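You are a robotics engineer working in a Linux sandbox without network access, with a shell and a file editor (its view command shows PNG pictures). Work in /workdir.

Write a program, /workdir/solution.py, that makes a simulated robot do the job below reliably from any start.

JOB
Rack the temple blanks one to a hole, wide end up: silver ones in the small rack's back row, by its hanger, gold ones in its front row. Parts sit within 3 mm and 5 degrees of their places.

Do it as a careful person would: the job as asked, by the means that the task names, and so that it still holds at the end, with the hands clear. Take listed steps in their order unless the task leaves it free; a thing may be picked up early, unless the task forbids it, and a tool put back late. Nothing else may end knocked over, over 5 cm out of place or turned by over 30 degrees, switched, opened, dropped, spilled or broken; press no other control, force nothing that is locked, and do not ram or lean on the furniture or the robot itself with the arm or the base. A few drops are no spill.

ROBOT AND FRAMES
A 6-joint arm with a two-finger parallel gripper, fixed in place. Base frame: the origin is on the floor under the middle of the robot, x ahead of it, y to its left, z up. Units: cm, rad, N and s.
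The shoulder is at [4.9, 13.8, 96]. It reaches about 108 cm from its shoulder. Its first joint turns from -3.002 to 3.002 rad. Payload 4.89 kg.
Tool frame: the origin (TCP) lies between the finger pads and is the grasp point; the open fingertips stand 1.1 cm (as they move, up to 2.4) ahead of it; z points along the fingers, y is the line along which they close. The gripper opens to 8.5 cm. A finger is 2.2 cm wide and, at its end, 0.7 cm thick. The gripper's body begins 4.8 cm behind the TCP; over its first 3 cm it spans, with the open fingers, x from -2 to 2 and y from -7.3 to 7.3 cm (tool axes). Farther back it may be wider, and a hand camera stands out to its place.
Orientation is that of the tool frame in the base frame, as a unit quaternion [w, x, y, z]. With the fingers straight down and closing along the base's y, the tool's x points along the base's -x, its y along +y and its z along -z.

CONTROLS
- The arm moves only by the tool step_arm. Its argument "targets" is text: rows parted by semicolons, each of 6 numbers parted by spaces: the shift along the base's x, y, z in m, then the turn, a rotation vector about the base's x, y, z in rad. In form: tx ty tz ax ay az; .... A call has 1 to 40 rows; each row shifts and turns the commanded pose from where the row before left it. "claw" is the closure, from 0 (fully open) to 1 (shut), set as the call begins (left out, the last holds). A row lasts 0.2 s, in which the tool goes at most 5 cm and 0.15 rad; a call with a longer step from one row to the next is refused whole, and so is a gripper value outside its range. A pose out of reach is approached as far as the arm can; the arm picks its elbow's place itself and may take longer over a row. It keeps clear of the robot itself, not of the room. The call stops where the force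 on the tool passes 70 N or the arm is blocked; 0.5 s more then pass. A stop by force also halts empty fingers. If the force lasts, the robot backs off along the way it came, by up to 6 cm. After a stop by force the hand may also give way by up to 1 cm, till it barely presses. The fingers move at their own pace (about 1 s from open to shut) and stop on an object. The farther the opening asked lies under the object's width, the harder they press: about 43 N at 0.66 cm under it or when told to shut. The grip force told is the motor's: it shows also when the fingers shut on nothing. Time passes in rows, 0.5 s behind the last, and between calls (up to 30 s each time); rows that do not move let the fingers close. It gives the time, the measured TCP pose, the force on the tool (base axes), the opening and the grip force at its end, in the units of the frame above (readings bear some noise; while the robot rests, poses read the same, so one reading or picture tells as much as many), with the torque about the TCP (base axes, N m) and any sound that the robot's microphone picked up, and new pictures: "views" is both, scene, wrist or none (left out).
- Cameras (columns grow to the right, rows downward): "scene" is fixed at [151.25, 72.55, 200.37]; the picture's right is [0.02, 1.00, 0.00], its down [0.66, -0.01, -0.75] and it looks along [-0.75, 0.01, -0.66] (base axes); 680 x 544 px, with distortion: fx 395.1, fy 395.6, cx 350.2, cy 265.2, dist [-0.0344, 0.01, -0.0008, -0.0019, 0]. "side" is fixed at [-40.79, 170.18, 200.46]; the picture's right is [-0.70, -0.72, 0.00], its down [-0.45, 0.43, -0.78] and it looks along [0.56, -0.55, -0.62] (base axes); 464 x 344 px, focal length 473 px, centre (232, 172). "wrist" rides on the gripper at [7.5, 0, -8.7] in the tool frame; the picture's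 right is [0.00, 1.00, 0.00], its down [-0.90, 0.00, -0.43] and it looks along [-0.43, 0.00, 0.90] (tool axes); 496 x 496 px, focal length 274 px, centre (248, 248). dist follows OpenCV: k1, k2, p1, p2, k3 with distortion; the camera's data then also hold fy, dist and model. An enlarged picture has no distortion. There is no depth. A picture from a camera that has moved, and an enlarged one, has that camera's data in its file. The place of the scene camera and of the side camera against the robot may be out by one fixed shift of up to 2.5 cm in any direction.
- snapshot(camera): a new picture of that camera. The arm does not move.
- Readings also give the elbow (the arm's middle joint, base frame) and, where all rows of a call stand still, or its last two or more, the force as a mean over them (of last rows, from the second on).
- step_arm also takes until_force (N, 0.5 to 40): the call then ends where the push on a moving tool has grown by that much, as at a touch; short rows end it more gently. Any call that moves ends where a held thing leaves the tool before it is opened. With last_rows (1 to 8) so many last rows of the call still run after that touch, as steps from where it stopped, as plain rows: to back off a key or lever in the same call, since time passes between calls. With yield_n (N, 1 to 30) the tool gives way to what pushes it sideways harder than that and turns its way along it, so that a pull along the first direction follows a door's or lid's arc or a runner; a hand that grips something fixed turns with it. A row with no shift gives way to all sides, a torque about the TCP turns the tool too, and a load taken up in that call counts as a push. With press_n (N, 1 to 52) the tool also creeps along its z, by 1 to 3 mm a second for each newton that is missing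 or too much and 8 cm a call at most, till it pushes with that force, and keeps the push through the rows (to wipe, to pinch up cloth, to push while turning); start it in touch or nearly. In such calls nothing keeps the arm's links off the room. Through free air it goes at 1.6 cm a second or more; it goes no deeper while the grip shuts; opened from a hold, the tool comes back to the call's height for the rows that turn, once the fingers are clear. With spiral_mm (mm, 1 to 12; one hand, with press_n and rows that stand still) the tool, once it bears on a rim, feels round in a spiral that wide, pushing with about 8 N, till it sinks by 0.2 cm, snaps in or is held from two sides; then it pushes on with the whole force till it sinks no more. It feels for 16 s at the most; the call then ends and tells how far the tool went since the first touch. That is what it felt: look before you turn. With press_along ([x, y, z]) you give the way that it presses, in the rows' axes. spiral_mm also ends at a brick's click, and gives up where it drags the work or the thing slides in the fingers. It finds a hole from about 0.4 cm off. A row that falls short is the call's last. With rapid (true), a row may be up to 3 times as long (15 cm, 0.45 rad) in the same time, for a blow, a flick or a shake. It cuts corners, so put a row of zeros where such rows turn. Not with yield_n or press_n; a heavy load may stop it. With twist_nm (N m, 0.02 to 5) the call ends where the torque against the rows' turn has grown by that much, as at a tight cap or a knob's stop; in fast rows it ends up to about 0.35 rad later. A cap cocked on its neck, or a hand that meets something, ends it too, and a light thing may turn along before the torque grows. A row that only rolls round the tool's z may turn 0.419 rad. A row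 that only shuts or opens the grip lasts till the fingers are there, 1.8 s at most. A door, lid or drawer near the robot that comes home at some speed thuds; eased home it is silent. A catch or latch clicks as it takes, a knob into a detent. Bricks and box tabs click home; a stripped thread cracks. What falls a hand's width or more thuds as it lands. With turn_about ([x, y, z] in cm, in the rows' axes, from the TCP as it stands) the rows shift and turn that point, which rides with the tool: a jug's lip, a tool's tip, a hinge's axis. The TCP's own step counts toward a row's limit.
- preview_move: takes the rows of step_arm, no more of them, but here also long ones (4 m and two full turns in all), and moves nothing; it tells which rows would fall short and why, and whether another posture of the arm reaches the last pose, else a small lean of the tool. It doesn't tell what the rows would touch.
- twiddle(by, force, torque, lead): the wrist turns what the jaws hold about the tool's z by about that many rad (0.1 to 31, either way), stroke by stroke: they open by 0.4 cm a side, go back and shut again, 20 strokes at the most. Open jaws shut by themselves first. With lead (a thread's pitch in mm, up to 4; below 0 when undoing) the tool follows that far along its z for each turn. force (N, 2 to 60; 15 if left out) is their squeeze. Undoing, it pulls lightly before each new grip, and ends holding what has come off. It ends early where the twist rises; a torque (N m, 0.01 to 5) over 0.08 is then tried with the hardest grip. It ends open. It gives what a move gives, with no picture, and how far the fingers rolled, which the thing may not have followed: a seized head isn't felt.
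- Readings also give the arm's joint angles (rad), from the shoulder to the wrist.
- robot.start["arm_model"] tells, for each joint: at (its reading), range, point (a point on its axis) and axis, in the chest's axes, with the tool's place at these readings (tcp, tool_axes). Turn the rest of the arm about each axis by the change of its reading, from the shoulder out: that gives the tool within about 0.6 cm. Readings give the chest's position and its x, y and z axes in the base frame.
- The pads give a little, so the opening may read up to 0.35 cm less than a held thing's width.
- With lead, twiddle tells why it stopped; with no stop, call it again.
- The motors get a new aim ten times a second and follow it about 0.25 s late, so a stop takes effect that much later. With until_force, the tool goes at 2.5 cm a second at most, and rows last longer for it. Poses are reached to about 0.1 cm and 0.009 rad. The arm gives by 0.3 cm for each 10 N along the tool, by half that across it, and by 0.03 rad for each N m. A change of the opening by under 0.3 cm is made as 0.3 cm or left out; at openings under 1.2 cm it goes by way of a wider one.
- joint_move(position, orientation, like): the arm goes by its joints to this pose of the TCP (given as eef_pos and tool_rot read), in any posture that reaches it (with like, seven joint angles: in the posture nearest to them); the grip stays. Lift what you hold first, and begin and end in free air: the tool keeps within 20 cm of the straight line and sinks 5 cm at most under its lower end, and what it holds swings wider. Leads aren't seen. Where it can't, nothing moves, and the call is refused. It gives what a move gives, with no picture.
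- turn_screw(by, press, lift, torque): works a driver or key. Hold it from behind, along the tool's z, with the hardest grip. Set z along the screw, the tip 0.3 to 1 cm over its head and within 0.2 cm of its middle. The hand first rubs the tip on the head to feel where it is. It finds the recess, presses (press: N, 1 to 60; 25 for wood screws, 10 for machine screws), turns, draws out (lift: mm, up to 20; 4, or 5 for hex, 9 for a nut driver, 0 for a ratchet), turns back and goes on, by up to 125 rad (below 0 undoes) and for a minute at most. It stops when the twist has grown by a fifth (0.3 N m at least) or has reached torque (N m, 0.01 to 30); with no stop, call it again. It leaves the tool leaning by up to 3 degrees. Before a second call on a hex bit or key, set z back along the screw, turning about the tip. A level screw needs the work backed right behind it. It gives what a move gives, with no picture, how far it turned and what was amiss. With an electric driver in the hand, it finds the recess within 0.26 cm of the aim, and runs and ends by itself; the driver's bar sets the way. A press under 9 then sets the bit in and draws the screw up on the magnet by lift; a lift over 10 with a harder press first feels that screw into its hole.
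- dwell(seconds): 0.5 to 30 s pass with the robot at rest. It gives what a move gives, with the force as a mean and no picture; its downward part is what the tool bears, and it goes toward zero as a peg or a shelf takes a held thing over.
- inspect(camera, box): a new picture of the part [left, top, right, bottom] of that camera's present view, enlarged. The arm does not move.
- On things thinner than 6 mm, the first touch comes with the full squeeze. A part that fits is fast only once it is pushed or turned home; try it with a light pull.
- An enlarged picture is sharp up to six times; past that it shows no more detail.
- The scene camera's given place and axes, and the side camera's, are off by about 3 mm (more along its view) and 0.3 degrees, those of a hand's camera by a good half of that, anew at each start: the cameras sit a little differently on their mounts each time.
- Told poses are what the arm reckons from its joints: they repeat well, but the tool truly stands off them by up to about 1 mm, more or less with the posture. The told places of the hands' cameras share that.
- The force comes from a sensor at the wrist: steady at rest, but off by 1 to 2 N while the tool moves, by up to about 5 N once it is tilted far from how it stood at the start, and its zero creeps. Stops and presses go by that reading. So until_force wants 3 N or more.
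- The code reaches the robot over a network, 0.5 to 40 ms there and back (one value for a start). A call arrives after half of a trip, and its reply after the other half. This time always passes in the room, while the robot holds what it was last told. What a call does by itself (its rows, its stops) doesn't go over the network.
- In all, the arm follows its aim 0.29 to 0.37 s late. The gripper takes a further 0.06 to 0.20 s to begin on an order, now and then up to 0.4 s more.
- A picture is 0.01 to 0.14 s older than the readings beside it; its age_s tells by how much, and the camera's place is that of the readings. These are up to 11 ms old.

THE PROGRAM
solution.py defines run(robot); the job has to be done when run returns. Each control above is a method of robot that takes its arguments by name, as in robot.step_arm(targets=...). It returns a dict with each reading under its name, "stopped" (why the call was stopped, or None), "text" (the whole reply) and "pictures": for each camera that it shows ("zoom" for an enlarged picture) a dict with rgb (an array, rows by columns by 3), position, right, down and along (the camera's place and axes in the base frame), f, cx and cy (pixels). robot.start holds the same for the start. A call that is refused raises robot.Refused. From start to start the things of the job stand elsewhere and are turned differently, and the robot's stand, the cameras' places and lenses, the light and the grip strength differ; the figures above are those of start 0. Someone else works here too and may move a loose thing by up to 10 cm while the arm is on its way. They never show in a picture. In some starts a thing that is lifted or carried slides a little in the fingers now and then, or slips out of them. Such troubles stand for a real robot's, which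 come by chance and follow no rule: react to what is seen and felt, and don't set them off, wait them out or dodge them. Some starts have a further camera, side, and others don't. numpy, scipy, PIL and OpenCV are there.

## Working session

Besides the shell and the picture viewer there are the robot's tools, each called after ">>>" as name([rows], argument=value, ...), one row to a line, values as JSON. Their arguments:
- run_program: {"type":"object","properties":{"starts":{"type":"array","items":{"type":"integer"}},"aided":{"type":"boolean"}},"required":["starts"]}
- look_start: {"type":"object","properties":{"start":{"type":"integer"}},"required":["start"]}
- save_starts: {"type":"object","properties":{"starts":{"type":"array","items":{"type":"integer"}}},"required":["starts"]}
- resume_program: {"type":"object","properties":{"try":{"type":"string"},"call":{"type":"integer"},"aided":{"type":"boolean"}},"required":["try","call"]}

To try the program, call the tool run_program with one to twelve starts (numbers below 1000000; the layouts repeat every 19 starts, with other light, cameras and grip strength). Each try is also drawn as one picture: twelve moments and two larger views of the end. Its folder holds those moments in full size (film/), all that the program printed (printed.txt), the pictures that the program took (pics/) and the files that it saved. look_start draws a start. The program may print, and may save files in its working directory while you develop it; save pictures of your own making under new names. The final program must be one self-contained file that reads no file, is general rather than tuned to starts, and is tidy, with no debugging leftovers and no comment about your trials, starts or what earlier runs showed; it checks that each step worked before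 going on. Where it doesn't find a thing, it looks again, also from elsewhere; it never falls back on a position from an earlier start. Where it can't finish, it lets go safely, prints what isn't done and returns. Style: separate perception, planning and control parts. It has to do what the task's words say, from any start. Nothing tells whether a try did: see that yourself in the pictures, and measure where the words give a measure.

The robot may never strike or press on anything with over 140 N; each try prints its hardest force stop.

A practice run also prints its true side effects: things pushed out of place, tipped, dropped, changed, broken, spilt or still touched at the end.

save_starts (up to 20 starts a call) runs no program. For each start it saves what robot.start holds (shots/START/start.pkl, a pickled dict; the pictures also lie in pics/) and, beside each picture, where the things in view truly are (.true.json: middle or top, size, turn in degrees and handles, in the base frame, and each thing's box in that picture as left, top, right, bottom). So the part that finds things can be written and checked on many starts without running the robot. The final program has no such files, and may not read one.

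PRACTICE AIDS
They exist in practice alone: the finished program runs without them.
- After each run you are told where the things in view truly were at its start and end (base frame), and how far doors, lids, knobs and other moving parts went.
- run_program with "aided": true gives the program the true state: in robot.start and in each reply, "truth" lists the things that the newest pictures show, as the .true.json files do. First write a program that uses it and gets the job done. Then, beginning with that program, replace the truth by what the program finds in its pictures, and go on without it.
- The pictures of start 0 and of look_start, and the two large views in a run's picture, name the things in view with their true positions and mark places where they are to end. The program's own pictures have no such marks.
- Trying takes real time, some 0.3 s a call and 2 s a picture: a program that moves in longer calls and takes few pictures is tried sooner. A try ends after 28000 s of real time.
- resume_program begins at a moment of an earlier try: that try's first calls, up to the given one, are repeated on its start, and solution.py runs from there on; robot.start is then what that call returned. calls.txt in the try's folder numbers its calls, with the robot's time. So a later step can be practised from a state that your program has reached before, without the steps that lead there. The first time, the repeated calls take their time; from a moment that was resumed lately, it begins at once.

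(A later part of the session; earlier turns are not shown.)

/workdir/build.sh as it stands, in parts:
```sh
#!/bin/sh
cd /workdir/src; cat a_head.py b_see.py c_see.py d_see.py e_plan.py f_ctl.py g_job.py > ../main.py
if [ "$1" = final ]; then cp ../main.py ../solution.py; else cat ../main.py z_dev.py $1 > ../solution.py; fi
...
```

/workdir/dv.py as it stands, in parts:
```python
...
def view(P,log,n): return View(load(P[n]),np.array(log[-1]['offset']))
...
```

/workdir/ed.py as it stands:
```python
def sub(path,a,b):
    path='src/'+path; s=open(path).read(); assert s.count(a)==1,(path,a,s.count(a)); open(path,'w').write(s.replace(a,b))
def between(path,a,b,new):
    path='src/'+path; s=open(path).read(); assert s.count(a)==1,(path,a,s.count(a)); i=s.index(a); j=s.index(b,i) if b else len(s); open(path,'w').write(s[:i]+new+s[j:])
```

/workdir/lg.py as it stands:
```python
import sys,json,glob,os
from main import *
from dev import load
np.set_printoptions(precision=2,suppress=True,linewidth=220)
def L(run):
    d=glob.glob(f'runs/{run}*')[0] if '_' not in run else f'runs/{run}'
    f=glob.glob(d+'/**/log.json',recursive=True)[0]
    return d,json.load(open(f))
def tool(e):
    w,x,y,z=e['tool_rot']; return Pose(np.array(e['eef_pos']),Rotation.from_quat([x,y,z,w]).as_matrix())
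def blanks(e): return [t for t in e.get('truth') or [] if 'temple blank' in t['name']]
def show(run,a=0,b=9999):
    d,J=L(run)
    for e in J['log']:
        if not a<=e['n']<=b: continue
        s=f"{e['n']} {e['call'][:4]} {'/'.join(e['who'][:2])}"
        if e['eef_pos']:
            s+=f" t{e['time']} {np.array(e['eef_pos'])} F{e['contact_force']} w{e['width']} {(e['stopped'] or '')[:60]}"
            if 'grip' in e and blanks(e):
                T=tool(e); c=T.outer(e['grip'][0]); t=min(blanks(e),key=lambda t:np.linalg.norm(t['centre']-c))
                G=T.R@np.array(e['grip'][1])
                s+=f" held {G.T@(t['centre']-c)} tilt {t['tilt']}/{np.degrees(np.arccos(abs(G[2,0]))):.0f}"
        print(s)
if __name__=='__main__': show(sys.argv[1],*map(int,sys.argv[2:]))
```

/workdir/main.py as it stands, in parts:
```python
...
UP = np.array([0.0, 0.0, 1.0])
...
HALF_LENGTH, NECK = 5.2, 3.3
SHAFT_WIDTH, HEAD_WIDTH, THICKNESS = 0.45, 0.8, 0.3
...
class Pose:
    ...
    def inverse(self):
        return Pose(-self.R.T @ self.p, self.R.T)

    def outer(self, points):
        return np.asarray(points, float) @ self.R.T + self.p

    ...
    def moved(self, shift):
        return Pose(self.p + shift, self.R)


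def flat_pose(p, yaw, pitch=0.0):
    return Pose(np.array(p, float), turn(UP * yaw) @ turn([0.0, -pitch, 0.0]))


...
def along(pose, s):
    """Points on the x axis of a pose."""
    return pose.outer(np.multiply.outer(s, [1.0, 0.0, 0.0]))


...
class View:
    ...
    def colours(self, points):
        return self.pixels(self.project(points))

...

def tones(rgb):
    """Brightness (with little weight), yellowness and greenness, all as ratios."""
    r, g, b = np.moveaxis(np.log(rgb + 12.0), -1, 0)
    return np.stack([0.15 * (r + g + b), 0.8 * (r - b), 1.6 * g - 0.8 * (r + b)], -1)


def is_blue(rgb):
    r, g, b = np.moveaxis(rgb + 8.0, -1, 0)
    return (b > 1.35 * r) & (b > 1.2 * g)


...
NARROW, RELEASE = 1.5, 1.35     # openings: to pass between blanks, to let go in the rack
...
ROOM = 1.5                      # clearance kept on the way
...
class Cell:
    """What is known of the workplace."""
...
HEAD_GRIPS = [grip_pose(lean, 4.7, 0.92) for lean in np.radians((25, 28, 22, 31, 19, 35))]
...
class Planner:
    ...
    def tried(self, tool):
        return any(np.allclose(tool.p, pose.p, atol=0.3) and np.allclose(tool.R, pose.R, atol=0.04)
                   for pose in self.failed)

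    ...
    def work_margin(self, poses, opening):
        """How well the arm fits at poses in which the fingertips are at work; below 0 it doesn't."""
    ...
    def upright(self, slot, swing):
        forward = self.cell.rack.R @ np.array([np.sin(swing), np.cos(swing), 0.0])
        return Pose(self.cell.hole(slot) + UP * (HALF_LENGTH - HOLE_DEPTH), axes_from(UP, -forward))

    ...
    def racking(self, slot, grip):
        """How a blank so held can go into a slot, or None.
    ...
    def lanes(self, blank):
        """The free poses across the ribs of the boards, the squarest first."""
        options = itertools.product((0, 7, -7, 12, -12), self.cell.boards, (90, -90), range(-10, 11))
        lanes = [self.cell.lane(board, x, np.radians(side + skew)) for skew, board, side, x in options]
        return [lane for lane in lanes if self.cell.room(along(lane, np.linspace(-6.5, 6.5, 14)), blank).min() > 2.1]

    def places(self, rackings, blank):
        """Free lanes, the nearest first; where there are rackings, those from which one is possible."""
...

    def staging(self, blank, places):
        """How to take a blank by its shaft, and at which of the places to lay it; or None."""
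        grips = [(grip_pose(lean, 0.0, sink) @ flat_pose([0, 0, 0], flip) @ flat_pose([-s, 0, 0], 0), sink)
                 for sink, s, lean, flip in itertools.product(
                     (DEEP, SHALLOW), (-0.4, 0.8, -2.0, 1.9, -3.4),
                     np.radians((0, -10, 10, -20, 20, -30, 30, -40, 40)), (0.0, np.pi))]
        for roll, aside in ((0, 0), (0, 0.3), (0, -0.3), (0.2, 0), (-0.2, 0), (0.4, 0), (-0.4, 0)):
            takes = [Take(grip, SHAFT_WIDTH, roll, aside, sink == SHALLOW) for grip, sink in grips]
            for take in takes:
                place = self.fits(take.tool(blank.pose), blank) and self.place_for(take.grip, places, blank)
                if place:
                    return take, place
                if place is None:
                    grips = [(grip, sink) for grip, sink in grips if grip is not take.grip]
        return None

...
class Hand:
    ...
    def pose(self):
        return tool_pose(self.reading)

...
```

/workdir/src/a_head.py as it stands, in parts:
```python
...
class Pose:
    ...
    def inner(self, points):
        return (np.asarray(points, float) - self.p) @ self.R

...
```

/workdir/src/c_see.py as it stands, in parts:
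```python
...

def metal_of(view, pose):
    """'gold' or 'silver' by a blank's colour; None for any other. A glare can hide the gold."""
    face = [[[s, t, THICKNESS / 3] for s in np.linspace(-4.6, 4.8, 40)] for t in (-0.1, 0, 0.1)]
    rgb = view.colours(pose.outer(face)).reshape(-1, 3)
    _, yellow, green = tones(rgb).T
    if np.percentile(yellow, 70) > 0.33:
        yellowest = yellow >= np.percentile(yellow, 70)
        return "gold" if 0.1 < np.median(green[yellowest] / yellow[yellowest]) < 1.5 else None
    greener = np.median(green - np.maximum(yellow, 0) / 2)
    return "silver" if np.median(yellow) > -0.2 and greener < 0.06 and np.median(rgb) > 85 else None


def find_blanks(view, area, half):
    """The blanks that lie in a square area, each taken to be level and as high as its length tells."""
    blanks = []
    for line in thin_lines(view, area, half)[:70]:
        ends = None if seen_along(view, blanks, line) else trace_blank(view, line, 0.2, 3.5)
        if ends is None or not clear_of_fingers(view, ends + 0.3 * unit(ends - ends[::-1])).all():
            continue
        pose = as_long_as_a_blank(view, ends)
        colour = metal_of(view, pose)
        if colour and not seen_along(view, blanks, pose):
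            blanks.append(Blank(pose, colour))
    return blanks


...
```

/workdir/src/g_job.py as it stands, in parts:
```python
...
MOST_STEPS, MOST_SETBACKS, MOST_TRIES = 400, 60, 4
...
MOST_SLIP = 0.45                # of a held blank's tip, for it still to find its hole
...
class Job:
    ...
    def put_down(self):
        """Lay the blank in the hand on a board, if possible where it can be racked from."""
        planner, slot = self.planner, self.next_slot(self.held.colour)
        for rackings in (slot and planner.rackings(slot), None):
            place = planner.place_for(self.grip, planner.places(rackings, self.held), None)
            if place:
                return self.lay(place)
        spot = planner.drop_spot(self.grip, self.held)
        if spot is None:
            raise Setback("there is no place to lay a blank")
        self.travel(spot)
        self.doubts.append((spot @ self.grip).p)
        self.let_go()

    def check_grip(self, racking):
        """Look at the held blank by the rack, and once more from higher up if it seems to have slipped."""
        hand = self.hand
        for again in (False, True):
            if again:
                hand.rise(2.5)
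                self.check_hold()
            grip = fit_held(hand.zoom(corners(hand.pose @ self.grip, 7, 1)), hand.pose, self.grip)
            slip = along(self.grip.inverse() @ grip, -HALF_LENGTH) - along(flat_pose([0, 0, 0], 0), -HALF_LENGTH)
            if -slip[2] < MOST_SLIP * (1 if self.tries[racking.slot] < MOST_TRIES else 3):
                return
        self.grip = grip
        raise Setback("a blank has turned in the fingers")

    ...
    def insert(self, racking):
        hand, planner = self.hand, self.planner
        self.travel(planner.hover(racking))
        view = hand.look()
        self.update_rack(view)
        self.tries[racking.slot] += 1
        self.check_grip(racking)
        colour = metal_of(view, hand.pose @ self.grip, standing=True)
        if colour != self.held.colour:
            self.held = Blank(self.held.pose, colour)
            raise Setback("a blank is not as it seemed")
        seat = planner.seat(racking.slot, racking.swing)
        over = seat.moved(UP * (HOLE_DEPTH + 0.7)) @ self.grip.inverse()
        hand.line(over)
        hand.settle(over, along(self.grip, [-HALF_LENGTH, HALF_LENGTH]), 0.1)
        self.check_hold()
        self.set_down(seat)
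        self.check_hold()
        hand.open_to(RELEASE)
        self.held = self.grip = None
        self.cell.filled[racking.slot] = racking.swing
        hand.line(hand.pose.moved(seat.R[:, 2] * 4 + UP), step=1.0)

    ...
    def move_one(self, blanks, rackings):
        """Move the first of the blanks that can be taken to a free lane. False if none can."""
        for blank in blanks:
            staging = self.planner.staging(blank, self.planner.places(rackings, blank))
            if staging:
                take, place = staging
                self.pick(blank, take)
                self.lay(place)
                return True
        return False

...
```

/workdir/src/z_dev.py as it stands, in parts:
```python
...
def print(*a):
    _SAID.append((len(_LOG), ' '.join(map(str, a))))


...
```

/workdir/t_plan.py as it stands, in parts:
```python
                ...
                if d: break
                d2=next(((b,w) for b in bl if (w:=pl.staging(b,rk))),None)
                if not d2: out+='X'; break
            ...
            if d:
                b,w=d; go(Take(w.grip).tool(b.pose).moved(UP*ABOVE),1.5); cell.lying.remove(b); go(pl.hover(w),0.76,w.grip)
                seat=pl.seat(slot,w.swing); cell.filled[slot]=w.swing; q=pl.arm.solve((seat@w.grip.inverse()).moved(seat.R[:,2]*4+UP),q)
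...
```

```bash
cd /workdir; python - <<'E'
from ed import *
between('c_see.py','def metal_of(view, pose):','def find_blanks','''def face_colours(view, pose):
    face = [[[s, t, THICKNESS / 3] for s in np.linspace(-4.6, 4.8, 40)] for t in (-0.1, 0, 0.1)]
    return view.colours(pose.outer(face)).reshape(-1, 3)


def metal_of(view, pose):
    """'gold' or 'silver' by a lying blank's colour; None for any other. A glare can hide the gold."""
    rgb = face_colours(view, pose)
    yellow, green = hues(rgb)
    if np.percentile(yellow, 70) > 0.33:
        yellowest = yellow >= np.percentile(yellow, 70)
        return "gold" if 0.1 < np.median(green[yellowest] / yellow[yellowest]) < 1.5 else None
    greener = np.median(green - np.maximum(yellow, 0) / 2)
    return "silver" if np.median(yellow) > -0.2 and greener < 0.06 and np.median(rgb) > 85 else None


def held_metal(view, pose):
    """The colour of a blank held upright, where no glare hides it."""
    return "gold" if np.percentile(hues(face_colours(view, pose))[0], 70) > 0.5 else "silver"


''')
between('b_see.py','def tones(rgb):','def is_blue','''def hues(rgb):
    """Yellowness and greenness, both as ratios."""
    r, g, b = np.moveaxis(np.log(rgb + 12.0), -1, 0)
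    return 0.8 * (r - b), 1.6 * g - 0.8 * (r + b)


''')
sub('g_job.py','metal_of(view, hand.pose @ self.grip, standing=True)','held_metal(view, hand.pose @ self.grip)')
sub('e_plan.py','    def staging(self, blank, places):','''    def drop_spot(self, blank):
        """A pose high over a free lane, for a blank that hangs in the fingers anyhow; or None."""
        tools = [(lane @ HEAD_GRIPS[0].inverse()).moved(UP * 2 * HALF_LENGTH) for lane in self.lanes(blank)]
        return next((tool for tool in tools if not self.tried(tool) and self.work_margin([tool], NARROW) >= ROOM), None)

    def staging(self, blank, places):''')
sub('g_job.py','planner.drop_spot(self.grip, self.held)','planner.drop_spot(self.held)')
sub('g_job.py','''            staging = self.planner.staging(blank, self.planner.places(rackings, blank))
''','''            places = self.planner.places(rackings, blank)
            staging = places and self.planner.staging(blank, places)
''')
sub('g_job.py','''            slip = along(self.grip.inverse() @ grip, -HALF_LENGTH) - along(flat_pose([0, 0, 0], 0), -HALF_LENGTH)
            if -slip[2] < MOST_SLIP * (1 if self.tries[racking.slot] < MOST_TRIES else 3):
''','''            sag = -along(self.grip.inverse() @ grip, -HALF_LENGTH)[2]
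            if sag < MOST_SLIP * (1 if self.tries[racking.slot] < MOST_TRIES else 3):
''')
E
grep -n "tones" src/*; sed -i 's/pl.staging(b,rk)/pl.staging(b,pl.places(rk,b))/; s/Take(w.grip)/Take(w.grip,0.8)/' t_plan.py; ./build.sh; python -m pyflakes main.py 2>&1 | head; (python t_plan.py 0 1 2 3 4 5 6 7 8 9 > p1.txt 2>&1 &  python t_plan.py 10 11 12 13 14 15 16 17 18 > p2.txt 2>&1; wait); cat p1.txt p2.txt
```

```text
python3.13: No module named pyflakes
0 14 14 ...... 6 6 s6 s6 s6 s6 s6 s6 s6 s6 s6 s6 s6 s6 14 [ 1.   -8.95] -14.0
1 14 14 ...... s6 s6 s6 s6 s6 s6 s6 s6 s6 s6 shr6 s6 s6 s6 19 [ 1.21 -6.98] -11.0
2 14 14 ...... 6 6 6 6 6 s6 s6 6 6 6 6 6 s6 s6 5 [  1.44 -10.48] -13.0
3 14 14 ...... 6 s6 s6 s6 s6 s6 s6 6 6 s6 s6 s6 s6 s6 13 [ 1.28 -9.22] -14.0
4 11 5 ...... s6 s6 s6 s6 s6 s6 X s6 s6 s6 s6 s6 X X 19 [ 1.82 -9.38] -13.0
5 14 14 ...... s6 s6 s6 s6 s6 s6 s6 s6 s6 s6 s6 s6 s6 s6 17 [ 1.07 -8.87] -13.0
6 14 14 ...... 6 6 6 6 6 6 s6 6 6 6 6 6 s6 s6 4 [ 1.53 -8.97] -14.0
7 14 14 ...... 6 6 6 6 6 s6 s6 6 6 6 6 6 6 6 4 [ 1.88 -9.04] -16.0
8 14 14 ...... s6 s6 s6 s6 s6 s6 s6 s6 s6 s6 s6 s6 s6 s6 18 [  1.07 -10.54] -15.0
9 14 14 ...... 6 6 6 6 6 6 6 6 6 6 6 s6 s6 s6 5 [ 1.76 -9.7 ] -14.0
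10 14 14 ...... 6 6 6 6 s6 s6 s6 6 6 6 s6 s6 s6 s6 8 [ 1.43 -7.43] -15.0
11 11 6 ...... s6 s6 s6 s6 s6 s6 X s6 s6 s6 s6 s6 X X 19 [ 1.45 -7.5 ] -12.0
12 14 14 ...... 6 6 6 6 6 6 s6 6 6 6 6 6 6 s6 4 [ 2.   -9.88] -13.0
13 14 14 ...... 6 6 6 6 s6 s6 s6 6 6 6 s6 s6 s6 s6 6 [ 1.43 -8.45] -14.0
14 14 14 ...... 6 6 6 6 6 s6 s6 6 6 6 6 6 s6 s6 5 [ 2.   -8.74] -14.0
15 14 14 ...... 6 6 6 6 6 6 6 6 6 6 6 6 s6 s6 4 [  1.62 -10.39] -13.0
16 14 14 ...... 6 6 6 6 6 6 6 6 6 6 6 6 6 6 3 [  2.14 -10.4 ] -14.0
17 14 14 ...... 6 s6 s6 s6 s6 s6 s6 s6 s6 s6 s6 s6 s6 s6 14 [ 1.19 -8.75] -15.0
18 14 14 ...... 6 6 6 6 6 6 6 6 6 6 6 6 s6 s6 4 [ 2.12 -9.96] -16.0
```

>>> run_program(starts=[38,39,40,41,42,43,44,45,46,47,48,49], aided=true)

```text
start 38: the program ran to its end; ended at 947 s after 530 calls; force stops 0; side effects: none; picture: runs/012_start38/film.png
truly, at the start (base frame, cm): silver temple blank middle [55.6, 71.5, 78.1], turned -74.0 degrees; gold temple blank middle [56.2, 68.6, 78.1], turned -70.0 degrees; gold temple blank middle [57.3, 65.3, 78.1], turned -74.0 degrees; silver temple blank middle [58.4, 62.5, 78.1], turned -72.0 degrees; gold temple blank middle [59.1, 59.4, 78.1], turned -72.0 degrees; silver temple blank middle [60.4, 56.2, 78.1], turned -74.0 degrees; silver temple blank middle [61.2, 53.5, 78.1], turned -70.0 degrees; gold temple blank middle [81.5, 31.1, 78.1], turned -32.0 degrees; silver temple blank middle [84.2, 28.9, 78.1], turned -35.0 degrees; gold temple blank middle [86.8, 27.2, 78.1], turned -34.0 degrees; silver temple blank middle [89.6, 25.7, 78.1], turned -33.0 degrees; silver temple blank middle [92.2, 23.5, 78.1], turned -35.0 degrees; gold temple blank middle [94.8, 22.1, 78.1], turned -32.0 degrees; gold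 temple blank middle [97.7, 20.1, 78.1], turned -35.0 degrees
truly, at the end (base frame, cm): silver temple blank middle [78.3, 49.8, 83.2], turned -95.0 degrees; gold temple blank middle [76.6, 43.5, 83.2], turned -99.0 degrees; gold temple blank middle [78.8, 41.3, 83.2], turned -99.0 degrees; silver temple blank middle [80.5, 47.5, 83.2], turned -95.0 degrees; gold temple blank middle [72.0, 48.0, 83.2], turned -100.0 degrees; silver temple blank middle [81.8, 46.4, 83.2], turned -86.0 degrees; silver temple blank middle [82.9, 45.3, 83.2], turned -87.0 degrees; gold temple blank middle [77.7, 42.4, 83.2], turned -99.0 degrees; silver temple blank middle [79.3, 48.6, 83.2], turned -94.0 degrees; gold temple blank middle [75.4, 44.7, 83.2], turned -100.0 degrees; silver temple blank middle [77.1, 50.9, 83.2], turned -94.0 degrees; silver temple blank middle [75.9, 52.0, 83.2], turned -94.0 degrees; gold temple blank middle [74.3, 45.8, 83.2], turned -99.0 degrees; gold temple blank middle [73.1, 46.9, 83.2], turned -100.0 degrees; small coating rack middle [78.3, 47.2, 91.2], turned -45.0 degrees; ribbed board middle [58.3, 62.4, 77.0], turned -73.0 degrees
stood askew in its hole. x2 [125, 386]; has turned in the fingers. x1 [193]; is not as it seemed. x3 [208, 240, 272]; could not be gripped. x3 [220, 252, 284] real 1447

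start 39: the program ran to its end; ended at 724 s after 387 calls; force stops 0; side effects: none; picture: runs/012_start39/film.png
truly, at the start (base frame, cm): silver temple blank middle [34.5, 79.9, 78.1], turned -27.0 degrees; gold temple blank middle [36.9, 78.4, 78.1], turned -23.0 degrees; gold temple blank middle [40.1, 77.0, 78.1], turned -27.0 degrees; silver temple blank middle [42.9, 75.9, 78.1], turned -25.0 degrees; gold temple blank middle [45.7, 74.2, 78.1], turned -25.0 degrees; silver temple blank middle [48.9, 73.0, 78.1], turned -27.0 degrees; silver temple blank middle [51.4, 71.7, 78.1], turned -23.0 degrees; gold temple blank middle [72.3, 53.2, 78.1], turned -48.0 degrees; silver temple blank middle [74.3, 50.3, 78.1], turned -51.0 degrees; gold temple blank middle [76.4, 48.0, 78.1], turned -50.0 degrees; silver temple blank middle [78.5, 45.8, 78.1], turned -49.0 degrees; silver temple blank middle [80.5, 42.9, 78.1], turned -52.0 degrees; gold temple blank middle [82.5, 40.9, 78.1], turned -48.0 degrees; gold temple blank middle [84.8, 38.1, 78.1], turned -52.0 degrees
truly, at the end (base frame, cm): silver temple blank middle [68.5, 59.0, 83.2], turned -95.0 degrees; gold temple blank middle [64.6, 55.0, 83.2], turned -100.0 degrees; gold temple blank middle [63.5, 56.1, 83.2], turned -100.0 degrees; silver temple blank middle [67.4, 60.1, 83.2], turned -94.0 degrees; gold temple blank middle [62.3, 57.3, 83.2], turned -100.0 degrees; silver temple blank middle [66.2, 61.2, 83.2], turned -95.0 degrees; silver temple blank middle [65.1, 62.3, 83.2], turned -95.0 degrees; gold temple blank middle [61.2, 58.4, 83.2], turned -100.0 degrees; silver temple blank middle [63.9, 63.5, 83.2], turned -95.0 degrees; gold temple blank middle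 [60.1, 59.5, 83.2], turned -100.0 degrees; silver temple blank middle [62.8, 64.6, 83.2], turned -95.0 degrees; silver temple blank middle [61.7, 65.7, 83.2], turned -95.0 degrees; gold temple blank middle [58.9, 60.6, 83.2], turned -100.0 degrees; gold temple blank middle [57.8, 61.8, 83.2], turned -100.0 degrees; small coating rack middle [64.0, 60.9, 91.2], turned -45.0 degrees; ribbed board middle [42.9, 75.7, 77.0], turned -25.0 degrees
stood askew in its hole. x1 [292] real 1097

start 40: the program ran to its end; ended at 519 s after 293 calls; force stops 0; side effects: none; picture: runs/012_start40/film.png
truly, at the start (base frame, cm): silver temple blank middle [42.8, 60.2, 78.1], turned -51.0 degrees; gold temple blank middle [44.4, 57.9, 78.1], turned -47.0 degrees; gold temple blank middle [46.8, 55.3, 78.1], turned -50.0 degrees; silver temple blank middle [49.0, 53.2, 78.1], turned -48.0 degrees; gold temple blank middle [50.8, 50.5, 78.1], turned -48.0 degrees; silver temple blank middle [53.3, 48.2, 78.1], turned -50.0 degrees; silver temple blank middle [55.1, 46.0, 78.1], turned -47.0 degrees; gold temple blank middle [76.4, 27.6, 78.1], turned -57.0 degrees; silver temple blank middle [77.9, 24.5, 78.1], turned -60.0 degrees; gold temple blank middle [79.6, 21.9, 78.1], turned -58.0 degrees; silver temple blank middle [81.4, 19.3, 78.1], turned -58.0 degrees; silver temple blank middle [82.9, 16.2, 78.1], turned -60.0 degrees; gold temple blank middle [84.6, 13.9, 78.1], turned -57.0 degrees; gold temple blank middle [86.4, 10.9, 78.1], turned -60.0 degrees; ribbed board middle [48.9, 53.0, 77.0], turned -49.0 degrees; small coating rack middle [71.2, 40.1, 91.2], turned -45.0 degrees
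truly, at the end (base frame, cm): silver temple blank middle [72.5, 41.6, 83.2], turned -95.0 degrees; gold temple blank middle [69.5, 36.5, 83.2], turned -100.0 degrees; gold temple blank middle [70.6, 35.4, 83.2], turned -100.0 degrees; silver temple blank middle [73.6, 40.5, 83.2], turned -95.0 degrees; gold temple blank middle [71.8, 34.2, 83.2], turned -100.0 degrees; silver temple blank middle [74.7, 39.3, 83.2], turned -91.0 degrees; silver temple blank middle [76.0, 38.2, 83.2], turned -87.0 degrees; gold temple blank middle [68.4, 37.7, 83.2], turned -100.0 degrees; silver temple blank middle [71.3, 42.7, 83.2], turned -95.0 degrees; gold temple blank middle [67.2, 38.8, 83.2], turned -101.0 degrees; silver temple blank middle [70.2, 43.9, 83.2], turned -95.0 degrees; silver temple blank middle [69.0, 45.0, 83.2], turned -95.0 degrees; gold temple blank middle [66.1, 40.0, 83.2], turned -101.0 degrees; gold temple blank middle [65.0, 41.0, 83.2], turned -100.0 degrees; small coating rack middle [71.2, 40.1, 91.2], turned -45.0 degrees; ribbed board middle [48.9, 53.0, 77.0], turned -49.0 degrees
is not where it was. x2 [103, 208]; has turned in the fingers. x1 [202]; slipped out of the fingers. x1 [244] real 712

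start 41: the program ran to its end; ended at 945 s after 510 calls; force stops 0; side effects: none; picture: runs/012_start41/film.png
truly, at the start (base frame, cm): silver temple blank middle [30.7, 75.9, 78.1], turned -46.0 degrees; gold temple blank middle [32.5, 73.7, 78.1], turned -42.0 degrees; gold temple blank middle [35.1, 71.3, 78.1], turned -45.0 degrees; silver temple blank middle [37.4, 69.3, 78.1], turned -43.0 degrees; gold temple blank middle [39.5, 66.9, 78.1], turned -43.0 degrees; silver temple blank middle [42.1, 64.7, 78.1], turned -45.0 degrees; silver temple blank middle [44.2, 62.7, 78.1], turned -42.0 degrees; gold temple blank middle [67.5, 47.3, 78.1], turned -51.0 degrees; silver temple blank middle [69.3, 44.4, 78.1], turned -54.0 degrees; gold temple blank middle [71.3, 42.0, 78.1], turned -52.0 degrees; silver temple blank middle [73.4, 39.6, 78.1], turned -52.0 degrees; silver temple blank middle [75.2, 36.7, 78.1], turned -54.0 degrees; gold temple blank middle [77.1, 34.6, 78.1], turned -51.0 degrees; gold temple blank middle [79.3, 31.8, 78.1], turned -54.0 degrees
truly, at the end (base frame, cm): silver temple blank middle [61.7, 59.2, 83.2], turned -95.0 degrees; gold temple blank middle [58.9, 54.2, 83.2], turned -100.0 degrees; gold temple blank middle [60.0, 53.0, 83.2], turned -100.0 degrees; silver temple blank middle [65.1, 55.8, 83.2], turned -87.0 degrees; gold temple blank middle [61.2, 51.9, 83.2], turned -100.0 degrees; silver temple blank middle [62.9, 58.1, 83.2], turned -96.0 degrees; silver temple blank middle [64.0, 57.0, 83.2], turned -95.0 degrees; gold temple blank middle [57.8, 55.3, 83.2], turned -100.0 degrees; silver temple blank middle [60.6, 60.4, 83.2], turned -95.0 degrees; gold temple blank middle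 [54.4, 58.7, 83.2], turned 80.0 degrees; silver temple blank middle [59.5, 61.5, 83.2], turned -95.0 degrees; silver temple blank middle [58.4, 62.6, 83.2], turned -95.0 degrees; gold temple blank middle [56.6, 56.4, 83.2], turned -100.0 degrees; gold temple blank middle [55.5, 57.6, 83.2], turned -100.0 degrees; small coating rack middle [60.6, 57.8, 91.2], turned -45.0 degrees; ribbed board middle [37.3, 69.2, 77.0], turned -44.0 degrees
has turned in the fingers. x1 [97]; did not go into its hole. x2 [225, 374]; slipped out of the fingers. x2 [250, 385]; could not be gripped. x4 [261, 272, 283]; is not where it was. x1 [466] real 1417

start 42: the program ran to its end; ended at 836 s after 437 calls; force stops 0; side effects: none; picture: runs/012_start42/film.png
truly, at the start (base frame, cm): silver temple blank middle [44.1, 83.2, 78.1], turned -69.0 degrees; gold temple blank middle [44.9, 80.4, 78.1], turned -65.0 degrees; gold temple blank middle [46.3, 77.2, 78.1], turned -69.0 degrees; silver temple blank middle [47.7, 74.5, 78.1], turned -67.0 degrees; gold temple blank middle [48.6, 71.4, 78.1], turned -67.0 degrees; silver temple blank middle [50.2, 68.4, 78.1], turned -69.0 degrees; silver temple blank middle [51.2, 65.7, 78.1], turned -65.0 degrees; gold temple blank middle [72.2, 42.4, 78.1], turned -49.0 degrees; silver temple blank middle [74.2, 39.5, 78.1], turned -52.0 degrees; gold temple blank middle [76.2, 37.2, 78.1], turned -51.0 degrees; silver temple blank middle [78.3, 34.8, 78.1], turned -50.0 degrees; silver temple blank middle [80.2, 32.0, 78.1], turned -53.0 degrees; gold temple blank middle [82.2, 29.9, 78.1], turned -49.0 degrees; gold temple blank middle [84.4, 27.1, 78.1], turned -53.0 degrees
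truly, at the end (base frame, cm): silver temple blank middle [65.5, 62.7, 83.2], turned -95.0 degrees; gold temple blank middle [61.4, 58.8, 83.2], turned -100.0 degrees; gold temple blank middle [62.6, 57.6, 83.2], turned -100.0 degrees; silver temple blank middle [66.7, 61.6, 83.2], turned -95.0 degrees; gold temple blank middle [66.0, 54.2, 83.2], turned -100.0 degrees; silver temple blank middle [70.0, 58.1, 83.2], turned -95.0 degrees; silver temple blank middle [72.3, 55.9, 83.2], turned -95.0 degrees; gold temple blank middle [68.3, 51.9, 83.2], turned -100.0 degrees; silver temple blank middle [71.3, 57.0, 83.2], turned -94.0 degrees; gold temple blank middle [67.2, 53.1, 83.2], turned -99.0 degrees; silver temple blank middle [69.0, 59.3, 83.2], turned -95.0 degrees; silver temple blank middle [67.8, 60.4, 83.2], turned -94.0 degrees; gold temple blank middle [64.9, 55.3, 83.2], turned -100.0 degrees; gold temple blank middle [63.7, 56.5, 83.2], turned -100.0 degrees; small coating rack middle [67.7, 57.8, 91.2], turned -45.0 degrees; ribbed board middle [47.5, 74.4, 77.0], turned -67.0 degrees
slipped out of the fingers. x4 [71, 219, 348]; stood askew in its hole. x2 [162, 278]; has turned in the fingers. x1 [232] real 1267

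start 43: the program ran to its end; ended at 1077 s after 509 calls; force stops 0; side effects: none; picture: runs/012_start43/film.png
truly, at the start (base frame, cm): silver temple blank middle [47.4, 74.7, 78.1], turned -58.0 degrees; gold temple blank middle [48.7, 72.2, 78.1], turned -54.0 degrees; gold temple blank middle [50.8, 69.3, 78.1], turned -58.0 degrees; silver temple blank middle [52.6, 66.9, 78.1], turned -56.0 degrees; gold temple blank middle [54.1, 64.1, 78.1], turned -56.0 degrees; silver temple blank middle [56.2, 61.4, 78.1], turned -58.0 degrees; silver temple blank middle [57.8, 59.0, 78.1], turned -54.0 degrees; gold temple blank middle [77.4, 39.7, 78.1], turned -46.0 degrees; silver temple blank middle [79.5, 36.9, 78.1], turned -49.0 degrees; gold temple blank middle [81.6, 34.6, 78.1], turned -48.0 degrees; silver temple blank middle [83.8, 32.4, 78.1], turned -47.0 degrees; silver temple blank middle [85.9, 29.6, 78.1], turned -50.0 degrees; gold temple blank middle [88.0, 27.7, 78.1], turned -46.0 degrees; gold temple blank middle [90.3, 25.0, 78.1], turned -50.0 degrees
truly, at the end (base frame, cm): silver temple blank middle [71.3, 56.9, 83.2], turned -95.0 degrees; gold temple blank middle [68.6, 51.9, 83.2], turned -100.0 degrees; gold temple blank middle [70.7, 49.6, 83.2], turned 79.0 degrees; silver temple blank middle [73.6, 54.7, 83.2], turned -95.0 degrees; gold temple blank middle [71.8, 48.4, 83.2], turned -100.0 degrees; silver temple blank middle [74.7, 53.5, 83.2], turned 85.0 degrees; silver temple blank middle [75.9, 52.4, 83.2], turned -95.0 degrees; gold temple blank middle [69.6, 50.7, 83.2], turned -100.0 degrees; silver temple blank middle [72.4, 55.8, 83.2], turned -95.0 degrees; gold temple blank middle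 [65.0, 55.2, 83.2], turned -100.0 degrees; silver temple blank middle [70.2, 58.0, 83.2], turned -95.0 degrees; silver temple blank middle [69.1, 59.2, 83.2], turned -95.0 degrees; gold temple blank middle [67.2, 52.9, 83.2], turned -100.0 degrees; gold temple blank middle [66.1, 54.1, 83.2], turned -100.0 degrees; small coating rack middle [71.2, 54.3, 91.2], turned -45.0 degrees; ribbed board middle [52.5, 66.8, 77.0], turned -56.0 degrees
slipped out of the fingers. x4 [39, 219, 231]; is not where it was. x1 [338] real 1596

start 44: the program ran to its end; ended at 492 s after 283 calls; force stops 0; side effects: none; picture: runs/012_start44/film.png
truly, at the start (base frame, cm): silver temple blank middle [30.8, 69.1, 78.1], turned -64.0 degrees; gold temple blank middle [31.8, 66.5, 78.1], turned -60.0 degrees; gold temple blank middle [33.6, 63.4, 78.1], turned -63.0 degrees; silver temple blank middle [35.2, 60.9, 78.1], turned -61.0 degrees; gold temple blank middle [36.4, 57.9, 78.1], turned -61.0 degrees; silver temple blank middle [38.3, 55.0, 78.1], turned -63.0 degrees; silver temple blank middle [39.6, 52.5, 78.1], turned -60.0 degrees; gold temple blank middle [61.8, 34.8, 78.1], turned -54.0 degrees; silver temple blank middle [63.5, 31.7, 78.1], turned -57.0 degrees; gold temple blank middle [65.4, 29.3, 78.1], turned -55.0 degrees; silver temple blank middle [67.3, 26.8, 78.1], turned -55.0 degrees; silver temple blank middle [69.0, 23.8, 78.1], turned -57.0 degrees; gold temple blank middle [70.8, 21.6, 78.1], turned -53.0 degrees; gold temple blank middle [72.8, 18.6, 78.1], turned -57.0 degrees; ribbed board middle [67.2, 26.6, 77.0], turned -55.0 degrees
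truly, at the end (base frame, cm): silver temple blank middle [56.4, 51.3, 83.2], turned -95.0 degrees; gold temple blank middle [55.6, 43.7, 83.2], turned -101.0 degrees; gold temple blank middle [56.8, 42.6, 83.2], turned -100.0 degrees; silver temple blank middle [61.0, 46.7, 83.2], turned -96.0 degrees; gold temple blank middle [52.2, 47.1, 83.2], turned -100.0 degrees; silver temple blank middle [55.2, 52.2, 83.2], turned -95.0 degrees; silver temple blank middle [62.1, 45.6, 83.2], turned -88.0 degrees; gold temple blank middle [51.0, 48.3, 83.2], turned -100.0 degrees; silver temple blank middle [59.9, 47.9, 83.2], turned -95.0 degrees; gold temple blank middle [57.8, 41.4, 83.2], turned -101.0 degrees; silver temple blank middle [58.1, 49.2, 83.2], turned -96.0 degrees; silver temple blank middle [56.9, 50.2, 83.1], turned -101.0 degrees; gold temple blank middle [54.4, 44.8, 83.2], turned -101.0 degrees; gold temple blank middle [53.4, 46.0, 83.2], turned -100.0 degrees; small coating rack middle [57.3, 47.3, 91.2], turned -45.0 degrees; ribbed board middle [35.1, 60.7, 77.0], turned -62.0 degrees
has turned in the fingers. x2 [40, 112]; did not go into its hole. x1 [70] real 656

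start 45: the program ran to its end; ended at 600 s after 352 calls; force stops 0; side effects: none; picture: runs/012_start45/film.png
truly, at the start (base frame, cm): silver temple blank middle [32.3, 66.5, 78.1], turned -28.0 degrees; gold temple blank middle [34.7, 64.9, 78.1], turned -25.0 degrees; gold temple blank middle [37.8, 63.4, 78.1], turned -28.0 degrees; silver temple blank middle [40.6, 62.2, 78.1], turned -26.0 degrees; gold temple blank middle [43.3, 60.5, 78.1], turned -26.0 degrees; silver temple blank middle [46.5, 59.2, 78.1], turned -28.0 degrees; silver temple blank middle [49.1, 57.9, 78.1], turned -25.0 degrees; gold temple blank middle [64.7, 35.7, 78.1], turned -56.0 degrees; silver temple blank middle [66.3, 32.6, 78.1], turned -59.0 degrees; gold temple blank middle [68.0, 30.0, 78.1], turned -57.0 degrees; silver temple blank middle [69.9, 27.5, 78.1], turned -57.0 degrees; silver temple blank middle [71.4, 24.4, 78.1], turned -59.0 degrees; gold temple blank middle [73.2, 22.1, 78.1], turned -56.0 degrees; gold temple blank middle [75.0, 19.1, 78.1], turned -59.0 degrees; ribbed board middle [40.6, 62.1, 77.0], turned -27.0 degrees; small coating rack middle [60.6, 50.8, 91.2], turned -45.0 degrees
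truly, at the end (base frame, cm): silver temple blank middle [65.2, 48.7, 83.2], turned -95.0 degrees; gold temple blank middle [61.2, 44.8, 83.2], turned -100.0 degrees; gold temple blank middle [58.9, 47.1, 83.2], turned -100.0 degrees; silver temple blank middle [62.9, 51.0, 83.2], turned -95.0 degrees; gold temple blank middle [56.6, 49.3, 83.2], turned -100.0 degrees; silver temple blank middle [59.4, 54.4, 83.2], turned -95.0 degrees; silver temple blank middle [58.4, 55.5, 83.2], turned -95.0 degrees; gold temple blank middle [60.0, 45.9, 83.2], turned -100.0 degrees; silver temple blank middle [64.0, 49.9, 83.2], turned -95.0 degrees; gold temple blank middle [57.8, 48.2, 83.2], turned -101.0 degrees; silver temple blank middle [61.8, 52.1, 83.2], turned -95.0 degrees; silver temple blank middle [60.9, 53.3, 83.2], turned -95.0 degrees; gold temple blank middle [55.9, 50.6, 83.2], turned -101.0 degrees; gold temple blank middle [54.4, 51.6, 83.2], turned -99.0 degrees; small coating rack middle [60.6, 50.7, 91.2], turned -45.0 degrees; ribbed board middle [40.6, 62.1, 77.0], turned -26.0 degrees
did not go into its hole. x1 [24]; the rack is not where it was. x6 [238, 252, 266]; stood askew in its hole. x1 [334] real 882

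start 46: the program ran to its end; ended at 864 s after 445 calls; force stops 0; side effects: none; picture: runs/012_start46/film.png
truly, at the start (base frame, cm): silver temple blank middle [47.5, 69.2, 78.1], turned -25.0 degrees; gold temple blank middle [50.0, 67.8, 78.1], turned -21.0 degrees; gold temple blank middle [53.3, 66.5, 78.1], turned -25.0 degrees; silver temple blank middle [56.1, 65.5, 78.1], turned -23.0 degrees; gold temple blank middle [58.9, 63.9, 78.1], turned -23.0 degrees; silver temple blank middle [62.2, 62.8, 78.1], turned -25.0 degrees; silver temple blank middle [64.8, 61.6, 78.1], turned -21.0 degrees; gold temple blank middle [81.2, 38.5, 78.1], turned -48.0 degrees; silver temple blank middle [83.2, 35.6, 78.1], turned -51.0 degrees; gold temple blank middle [85.3, 33.4, 78.1], turned -50.0 degrees; silver temple blank middle [87.4, 31.1, 78.1], turned -49.0 degrees; silver temple blank middle [89.4, 28.2, 78.1], turned -52.0 degrees; gold temple blank middle [91.4, 26.2, 78.1], turned -48.0 degrees; gold temple blank middle [93.7, 23.5, 78.1], turned -52.0 degrees
truly, at the end (base frame, cm): silver temple blank middle [82.7, 52.0, 83.2], turned 84.0 degrees; gold temple blank middle [78.7, 48.1, 83.2], turned -101.0 degrees; gold temple blank middle [77.6, 49.3, 83.2], turned -102.0 degrees; silver temple blank middle [81.6, 53.1, 83.2], turned -96.0 degrees; gold temple blank middle [76.5, 50.5, 83.2], turned -101.0 degrees; silver temple blank middle [80.5, 54.3, 83.2], turned -96.0 degrees; silver temple blank middle [79.4, 55.4, 83.2], turned -96.0 degrees; gold temple blank middle [75.4, 51.6, 83.2], turned -102.0 degrees; silver temple blank middle [78.3, 56.6, 83.2], turned -96.0 degrees; gold temple blank middle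 [74.3, 52.7, 83.2], turned -101.0 degrees; silver temple blank middle [77.1, 57.7, 83.2], turned -96.0 degrees; silver temple blank middle [76.2, 58.9, 83.2], turned -96.0 degrees; gold temple blank middle [73.2, 53.9, 83.2], turned -102.0 degrees; gold temple blank middle [72.1, 55.0, 83.2], turned -101.0 degrees; small coating rack middle [78.3, 54.0, 91.2], turned -46.0 degrees; ribbed board middle [56.6, 65.6, 77.0], turned -25.0 degrees
did not go into its hole. x1 [38]; slipped out of the fingers. x1 [54]; has turned in the fingers. x1 [99] real 1289

start 47: the program ran to its end; ended at 462 s after 271 calls; force stops 0; side effects: none; picture: runs/012_start47/film.png
truly, at the start (base frame, cm): silver temple blank middle [38.6, 66.1, 78.1], turned -72.0 degrees; gold temple blank middle [39.3, 63.3, 78.1], turned -68.0 degrees; gold temple blank middle [40.5, 60.0, 78.1], turned -72.0 degrees; silver temple blank middle [41.7, 57.3, 78.1], turned -70.0 degrees; gold temple blank middle [42.5, 54.1, 78.1], turned -70.0 degrees; silver temple blank middle [43.9, 51.0, 78.1], turned -72.0 degrees; silver temple blank middle [44.8, 48.3, 78.1], turned -68.0 degrees; gold temple blank middle [69.1, 33.0, 78.1], turned -31.0 degrees; silver temple blank middle [71.8, 30.8, 78.1], turned -34.0 degrees; gold temple blank middle [74.4, 29.3, 78.1], turned -33.0 degrees; silver temple blank middle [77.2, 27.7, 78.1], turned -32.0 degrees; silver temple blank middle [79.9, 25.5, 78.1], turned -35.0 degrees; gold temple blank middle [82.4, 24.2, 78.1], turned -31.0 degrees; gold temple blank middle [85.4, 22.3, 78.1], turned -35.0 degrees
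truly, at the end (base frame, cm): silver temple blank middle [65.2, 48.6, 83.2], turned -95.0 degrees; gold temple blank middle [62.4, 43.6, 83.2], turned -100.0 degrees; gold temple blank middle [63.6, 42.4, 83.2], turned -100.0 degrees; silver temple blank middle [66.4, 47.5, 83.2], turned -95.0 degrees; gold temple blank middle [64.7, 41.3, 83.2], turned -100.0 degrees; silver temple blank middle [67.5, 46.4, 83.2], turned -95.0 degrees; silver temple blank middle [68.6, 45.2, 83.2], turned -96.0 degrees; gold temple blank middle [60.2, 45.8, 83.2], turned -100.0 degrees; silver temple blank middle [64.1, 49.7, 83.2], turned -95.0 degrees; gold temple blank middle [61.3, 44.7, 83.2], turned -100.0 degrees; silver temple blank middle [63.0, 50.9, 83.2], turned -95.0 degrees; silver temple blank middle [61.8, 52.0, 83.2], turned -95.0 degrees; gold temple blank middle [59.0, 46.9, 83.2], turned -100.0 degrees; gold temple blank middle [57.9, 48.1, 83.2], turned -100.0 degrees; small coating rack middle [64.1, 47.2, 91.2], turned -45.0 degrees; ribbed board middle [41.6, 57.2, 77.0], turned -70.0 degrees
 real 617

start 48: the program ran to its end; ended at 709 s after 419 calls; force stops 0; side effects: none; picture: runs/012_start48/film.png
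truly, at the start (base frame, cm): silver temple blank middle [41.1, 64.9, 78.1], turned -65.0 degrees; gold temple blank middle [42.1, 62.2, 78.1], turned -61.0 degrees; gold temple blank middle [43.8, 59.2, 78.1], turned -64.0 degrees; silver temple blank middle [45.4, 56.5, 78.1], turned -63.0 degrees; gold temple blank middle [46.5, 53.5, 78.1], turned -62.0 degrees; silver temple blank middle [48.3, 50.6, 78.1], turned -65.0 degrees; silver temple blank middle [49.6, 48.1, 78.1], turned -61.0 degrees; gold temple blank middle [78.8, 35.9, 78.1], turned -56.0 degrees; silver temple blank middle [80.4, 32.8, 78.1], turned -59.0 degrees; gold temple blank middle [82.1, 30.2, 78.1], turned -58.0 degrees; silver temple blank middle [83.9, 27.7, 78.1], turned -57.0 degrees; silver temple blank middle [85.4, 24.6, 78.1], turned -60.0 degrees; gold temple blank middle [87.2, 22.3, 78.1], turned -56.0 degrees; gold temple blank middle [89.1, 19.3, 78.1], turned -60.0 degrees; ribbed board middle [45.2, 56.4, 77.0], turned -63.0 degrees
truly, at the end (base frame, cm): gold temple blank middle [64.3, 36.6, 76.1], turned -121.0 degrees; ribbed board middle [45.2, 56.4, 77.0], turned -63.0 degrees; steel strip middle [45.2, 102.7, 76.1], turned 37.0 degrees; steel strip middle [34.7, 97.7, 76.1], turned 102.0 degrees; steel strip middle [36.0, 99.6, 76.1], turned 109.0 degrees; steel strip middle [38.0, 102.3, 76.1], turned 115.0 degrees; steel strip middle [46.5, 106.6, 76.1], turned 23.0 degrees; steel strip middle [32.5, 101.1, 76.1], turned 94.0 degrees; steel strip middle [47.0, 109.1, 76.1], turned 27.0 degrees; steel strip middle [43.1, 108.9, 76.1], turned 39.0 degrees; steel strip middle [41.5, 110.9, 76.1], turned 40.0 degrees; steel strip middle [54.3, 113.6, 76.1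], turned 20.0 degrees; stained cotton rag middle [85.4, 66.1, 76.3], its own corners [[60.9, 63.2, 76.7], [86.7, 43.3, 76.4], [107.7, 68.2, 76.5], [81.9, 88.3, 76.3]], 100% lying open; small coating rack middle [68.6, 44.0, 91.2], turned -43.0 degrees; steel strip middle [46.7, 115.0, 76.1], turned -3.0 degrees
has turned in the fingers. x1 [179]; slipped out of the fingers. x1 [181]; stood askew in its hole. x1 [224]; Not done: 1 holes of the gold row are empty. x1 [419] real 1172

start 49: the program ran to its end; ended at 672 s after 343 calls; force stops 0; side effects: none; picture: runs/012_start49/film.png
truly, at the start (base frame, cm): silver temple blank middle [46.5, 78.9, 78.1], turned -54.0 degrees; gold temple blank middle [48.0, 76.4, 78.1], turned -50.0 degrees; gold temple blank middle [50.3, 73.8, 78.1], turned -53.0 degrees; silver temple blank middle [52.3, 71.5, 78.1], turned -51.0 degrees; gold temple blank middle [54.0, 68.8, 78.1], turned -51.0 degrees; silver temple blank middle [56.3, 66.3, 78.1], turned -53.0 degrees; silver temple blank middle [58.0, 64.0, 78.1], turned -50.0 degrees; gold temple blank middle [76.4, 43.1, 78.1], turned -36.0 degrees; silver temple blank middle [78.9, 40.7, 78.1], turned -39.0 degrees; gold temple blank middle [81.4, 38.9, 78.1], turned -38.0 degrees; silver temple blank middle [84.0, 37.1, 78.1], turned -37.0 degrees; silver temple blank middle [86.5, 34.7, 78.1], turned -40.0 degrees; gold temple blank middle [88.9, 33.2, 78.1], turned -36.0 degrees; gold temple blank middle [91.7, 31.0, 78.1], turned -40.0 degrees
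truly, at the end (base frame, cm): silver temple blank middle [71.2, 56.8, 83.2], turned -95.0 degrees; gold temple blank middle [68.4, 51.8, 83.2], turned -100.0 degrees; gold temple blank middle [69.5, 50.7, 83.2], turned -100.0 degrees; silver temple blank middle [73.4, 54.6, 83.2], turned -95.0 degrees; gold temple blank middle [71.8, 48.4, 83.2], turned -101.0 degrees; silver temple blank middle [74.6, 53.4, 83.2], turned -95.0 degrees; silver temple blank middle [75.7, 52.3, 83.2], turned -95.0 degrees; gold temple blank middle [70.7, 49.5, 83.2], turned -100.0 degrees; silver temple blank middle [72.3, 55.7, 83.2], turned -94.0 degrees; gold temple blank middle [67.3, 52.9, 83.2], turned -99.0 degrees; silver temple blank middle [70.5, 58.2, 83.2], turned -96.0 degrees; silver temple blank middle [69.0, 59.1, 83.2], turned -95.0 degrees; gold temple blank middle [66.1, 54.1, 83.2], turned -100.0 degrees; gold temple blank middle [65.0, 55.2, 83.2], turned -100.0 degrees; small coating rack middle [71.2, 54.3, 91.2], turned -45.0 degrees; ribbed board middle [52.3, 71.4, 77.0], turned -52.0 degrees
there is no clear way for the arm. x6 [181, 181, 181] real 982
```

```bash
cd /workdir; cp -r src old/src_012; cat > ev.py <<'E'
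from lg import *
for p in sorted(sum([glob.glob(f'runs/{r}*') for r in sys.argv[1:]],[])):
    run=os.path.basename(p); d,J=L(run); log=J['log']
    es=[e for e in log if e['who'][:2]==['zoom','look_at_tops']]
    if not es: print(run,'none'); continue
    e=es[-1]; rk=next((t for t in e['truth'] if 'rack' in t['name']),None)
    rack=Pose(*map(np.array,e['rack'])); cell=Cell(); cell.rack=rack; pl=Planner(None,cell); out=[]
    for r,k,sw in sorted(e['filled']):
        up=pl.upright((r,k),sw); t=min(blanks(e),key=lambda t:np.linalg.norm(t['centre']-up.p)); o=up.inner(t['centre'])
        out.append(f"{t['tilt']}"+('' if np.hypot(o[1],o[2])<0.33 else f"({o[1]:+.2f},{o[2]:+.2f})")+('' if t['name'][0]=='gs'[r==4] else 'COL'))
    print(run[1:3],run.split('start')[1],len(out),' '.join(out))
E
python ev.py 012; python - <<'E'
from lg import *
d,J=L('012_start47'); e=[e for e in J['log'] if e['who'][:2]==['zoom','look_at_tops']][-1]
print([t for t in e['truth'] if 'rack' in t['name']], blanks(e)[0])
E
```

```text
12 38 14 4(-0.33,+0.09) 2(-0.31,+0.13) 3 2 2 2 2 3 3 3 2 2 2 2
12 39 14 3 2 2 3 3 3 3 2 2 2 3 2 2 2
12 40 14 2(-0.34,+0.07) 2 2 2 3 2 3(-0.33,+0.04) 2 3 2 3 3 2 2
12 41 14 3 3 2 3 3 3 3 3 2 2 2 3 2 3
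12 42 14 2 3 3 3(-0.34,+0.04) 3(-0.33,+0.09) 2 2(-0.39,+0.07) 2 2 2 2 2(-0.37,-0.01) 2(-0.34,-0.17) 2(-0.33,-0.02)
12 43 14 3(-0.33,+0.04) 2 2(-0.37,+0.09) 2 2 3 2 2 3 2 2 2 2 2
12 44 14 2 3 2 3(-0.28,+0.20) 2 2 3 2 0 10(+0.08,+0.57) 6(+0.22,+0.51) 2 2 2
12 45 14 3 6(-0.09,-0.38) 2(-0.33,+0.02) 3 2 2(-0.34,+0.01) 2 2 2 2(-0.22,-0.33) 2(-0.31,-0.11) 3 2 3(-0.32,-0.11)
12 46 14 3 4 3 3 4 3 4 2 3 2 3 3 2 2
12 47 14 3 2 2 2 2 3 2 2 3 3 2 2 2 2
12 48 13 3(-0.28,+0.18) 3 3 3 10 5 2(-0.31,+0.19) 2(-0.33,+0.17) 4 3(-0.36,+0.21) 5 2 3
12 49 14 2 2 2 2 3 2 2 2 4(+0.02,-0.36) 2 2 2 3 2
[{'name': 'small coating rack', 'centre': [64.1, 47.2, 91.2], 'size': [15.2, 13.5, 30.5], 'yaw': -45.0, 'tilt': 0, 'foot_top_z': [76.0, 106.5]}] {'name': 'silver temple blank', 'centre': [65.2, 48.6, 83.2], 'size': [0.8, 0.3, 10.4], 'yaw': -95.0, 'tilt': 2, 'foot_top_z': [78.0, 88.4]}
```

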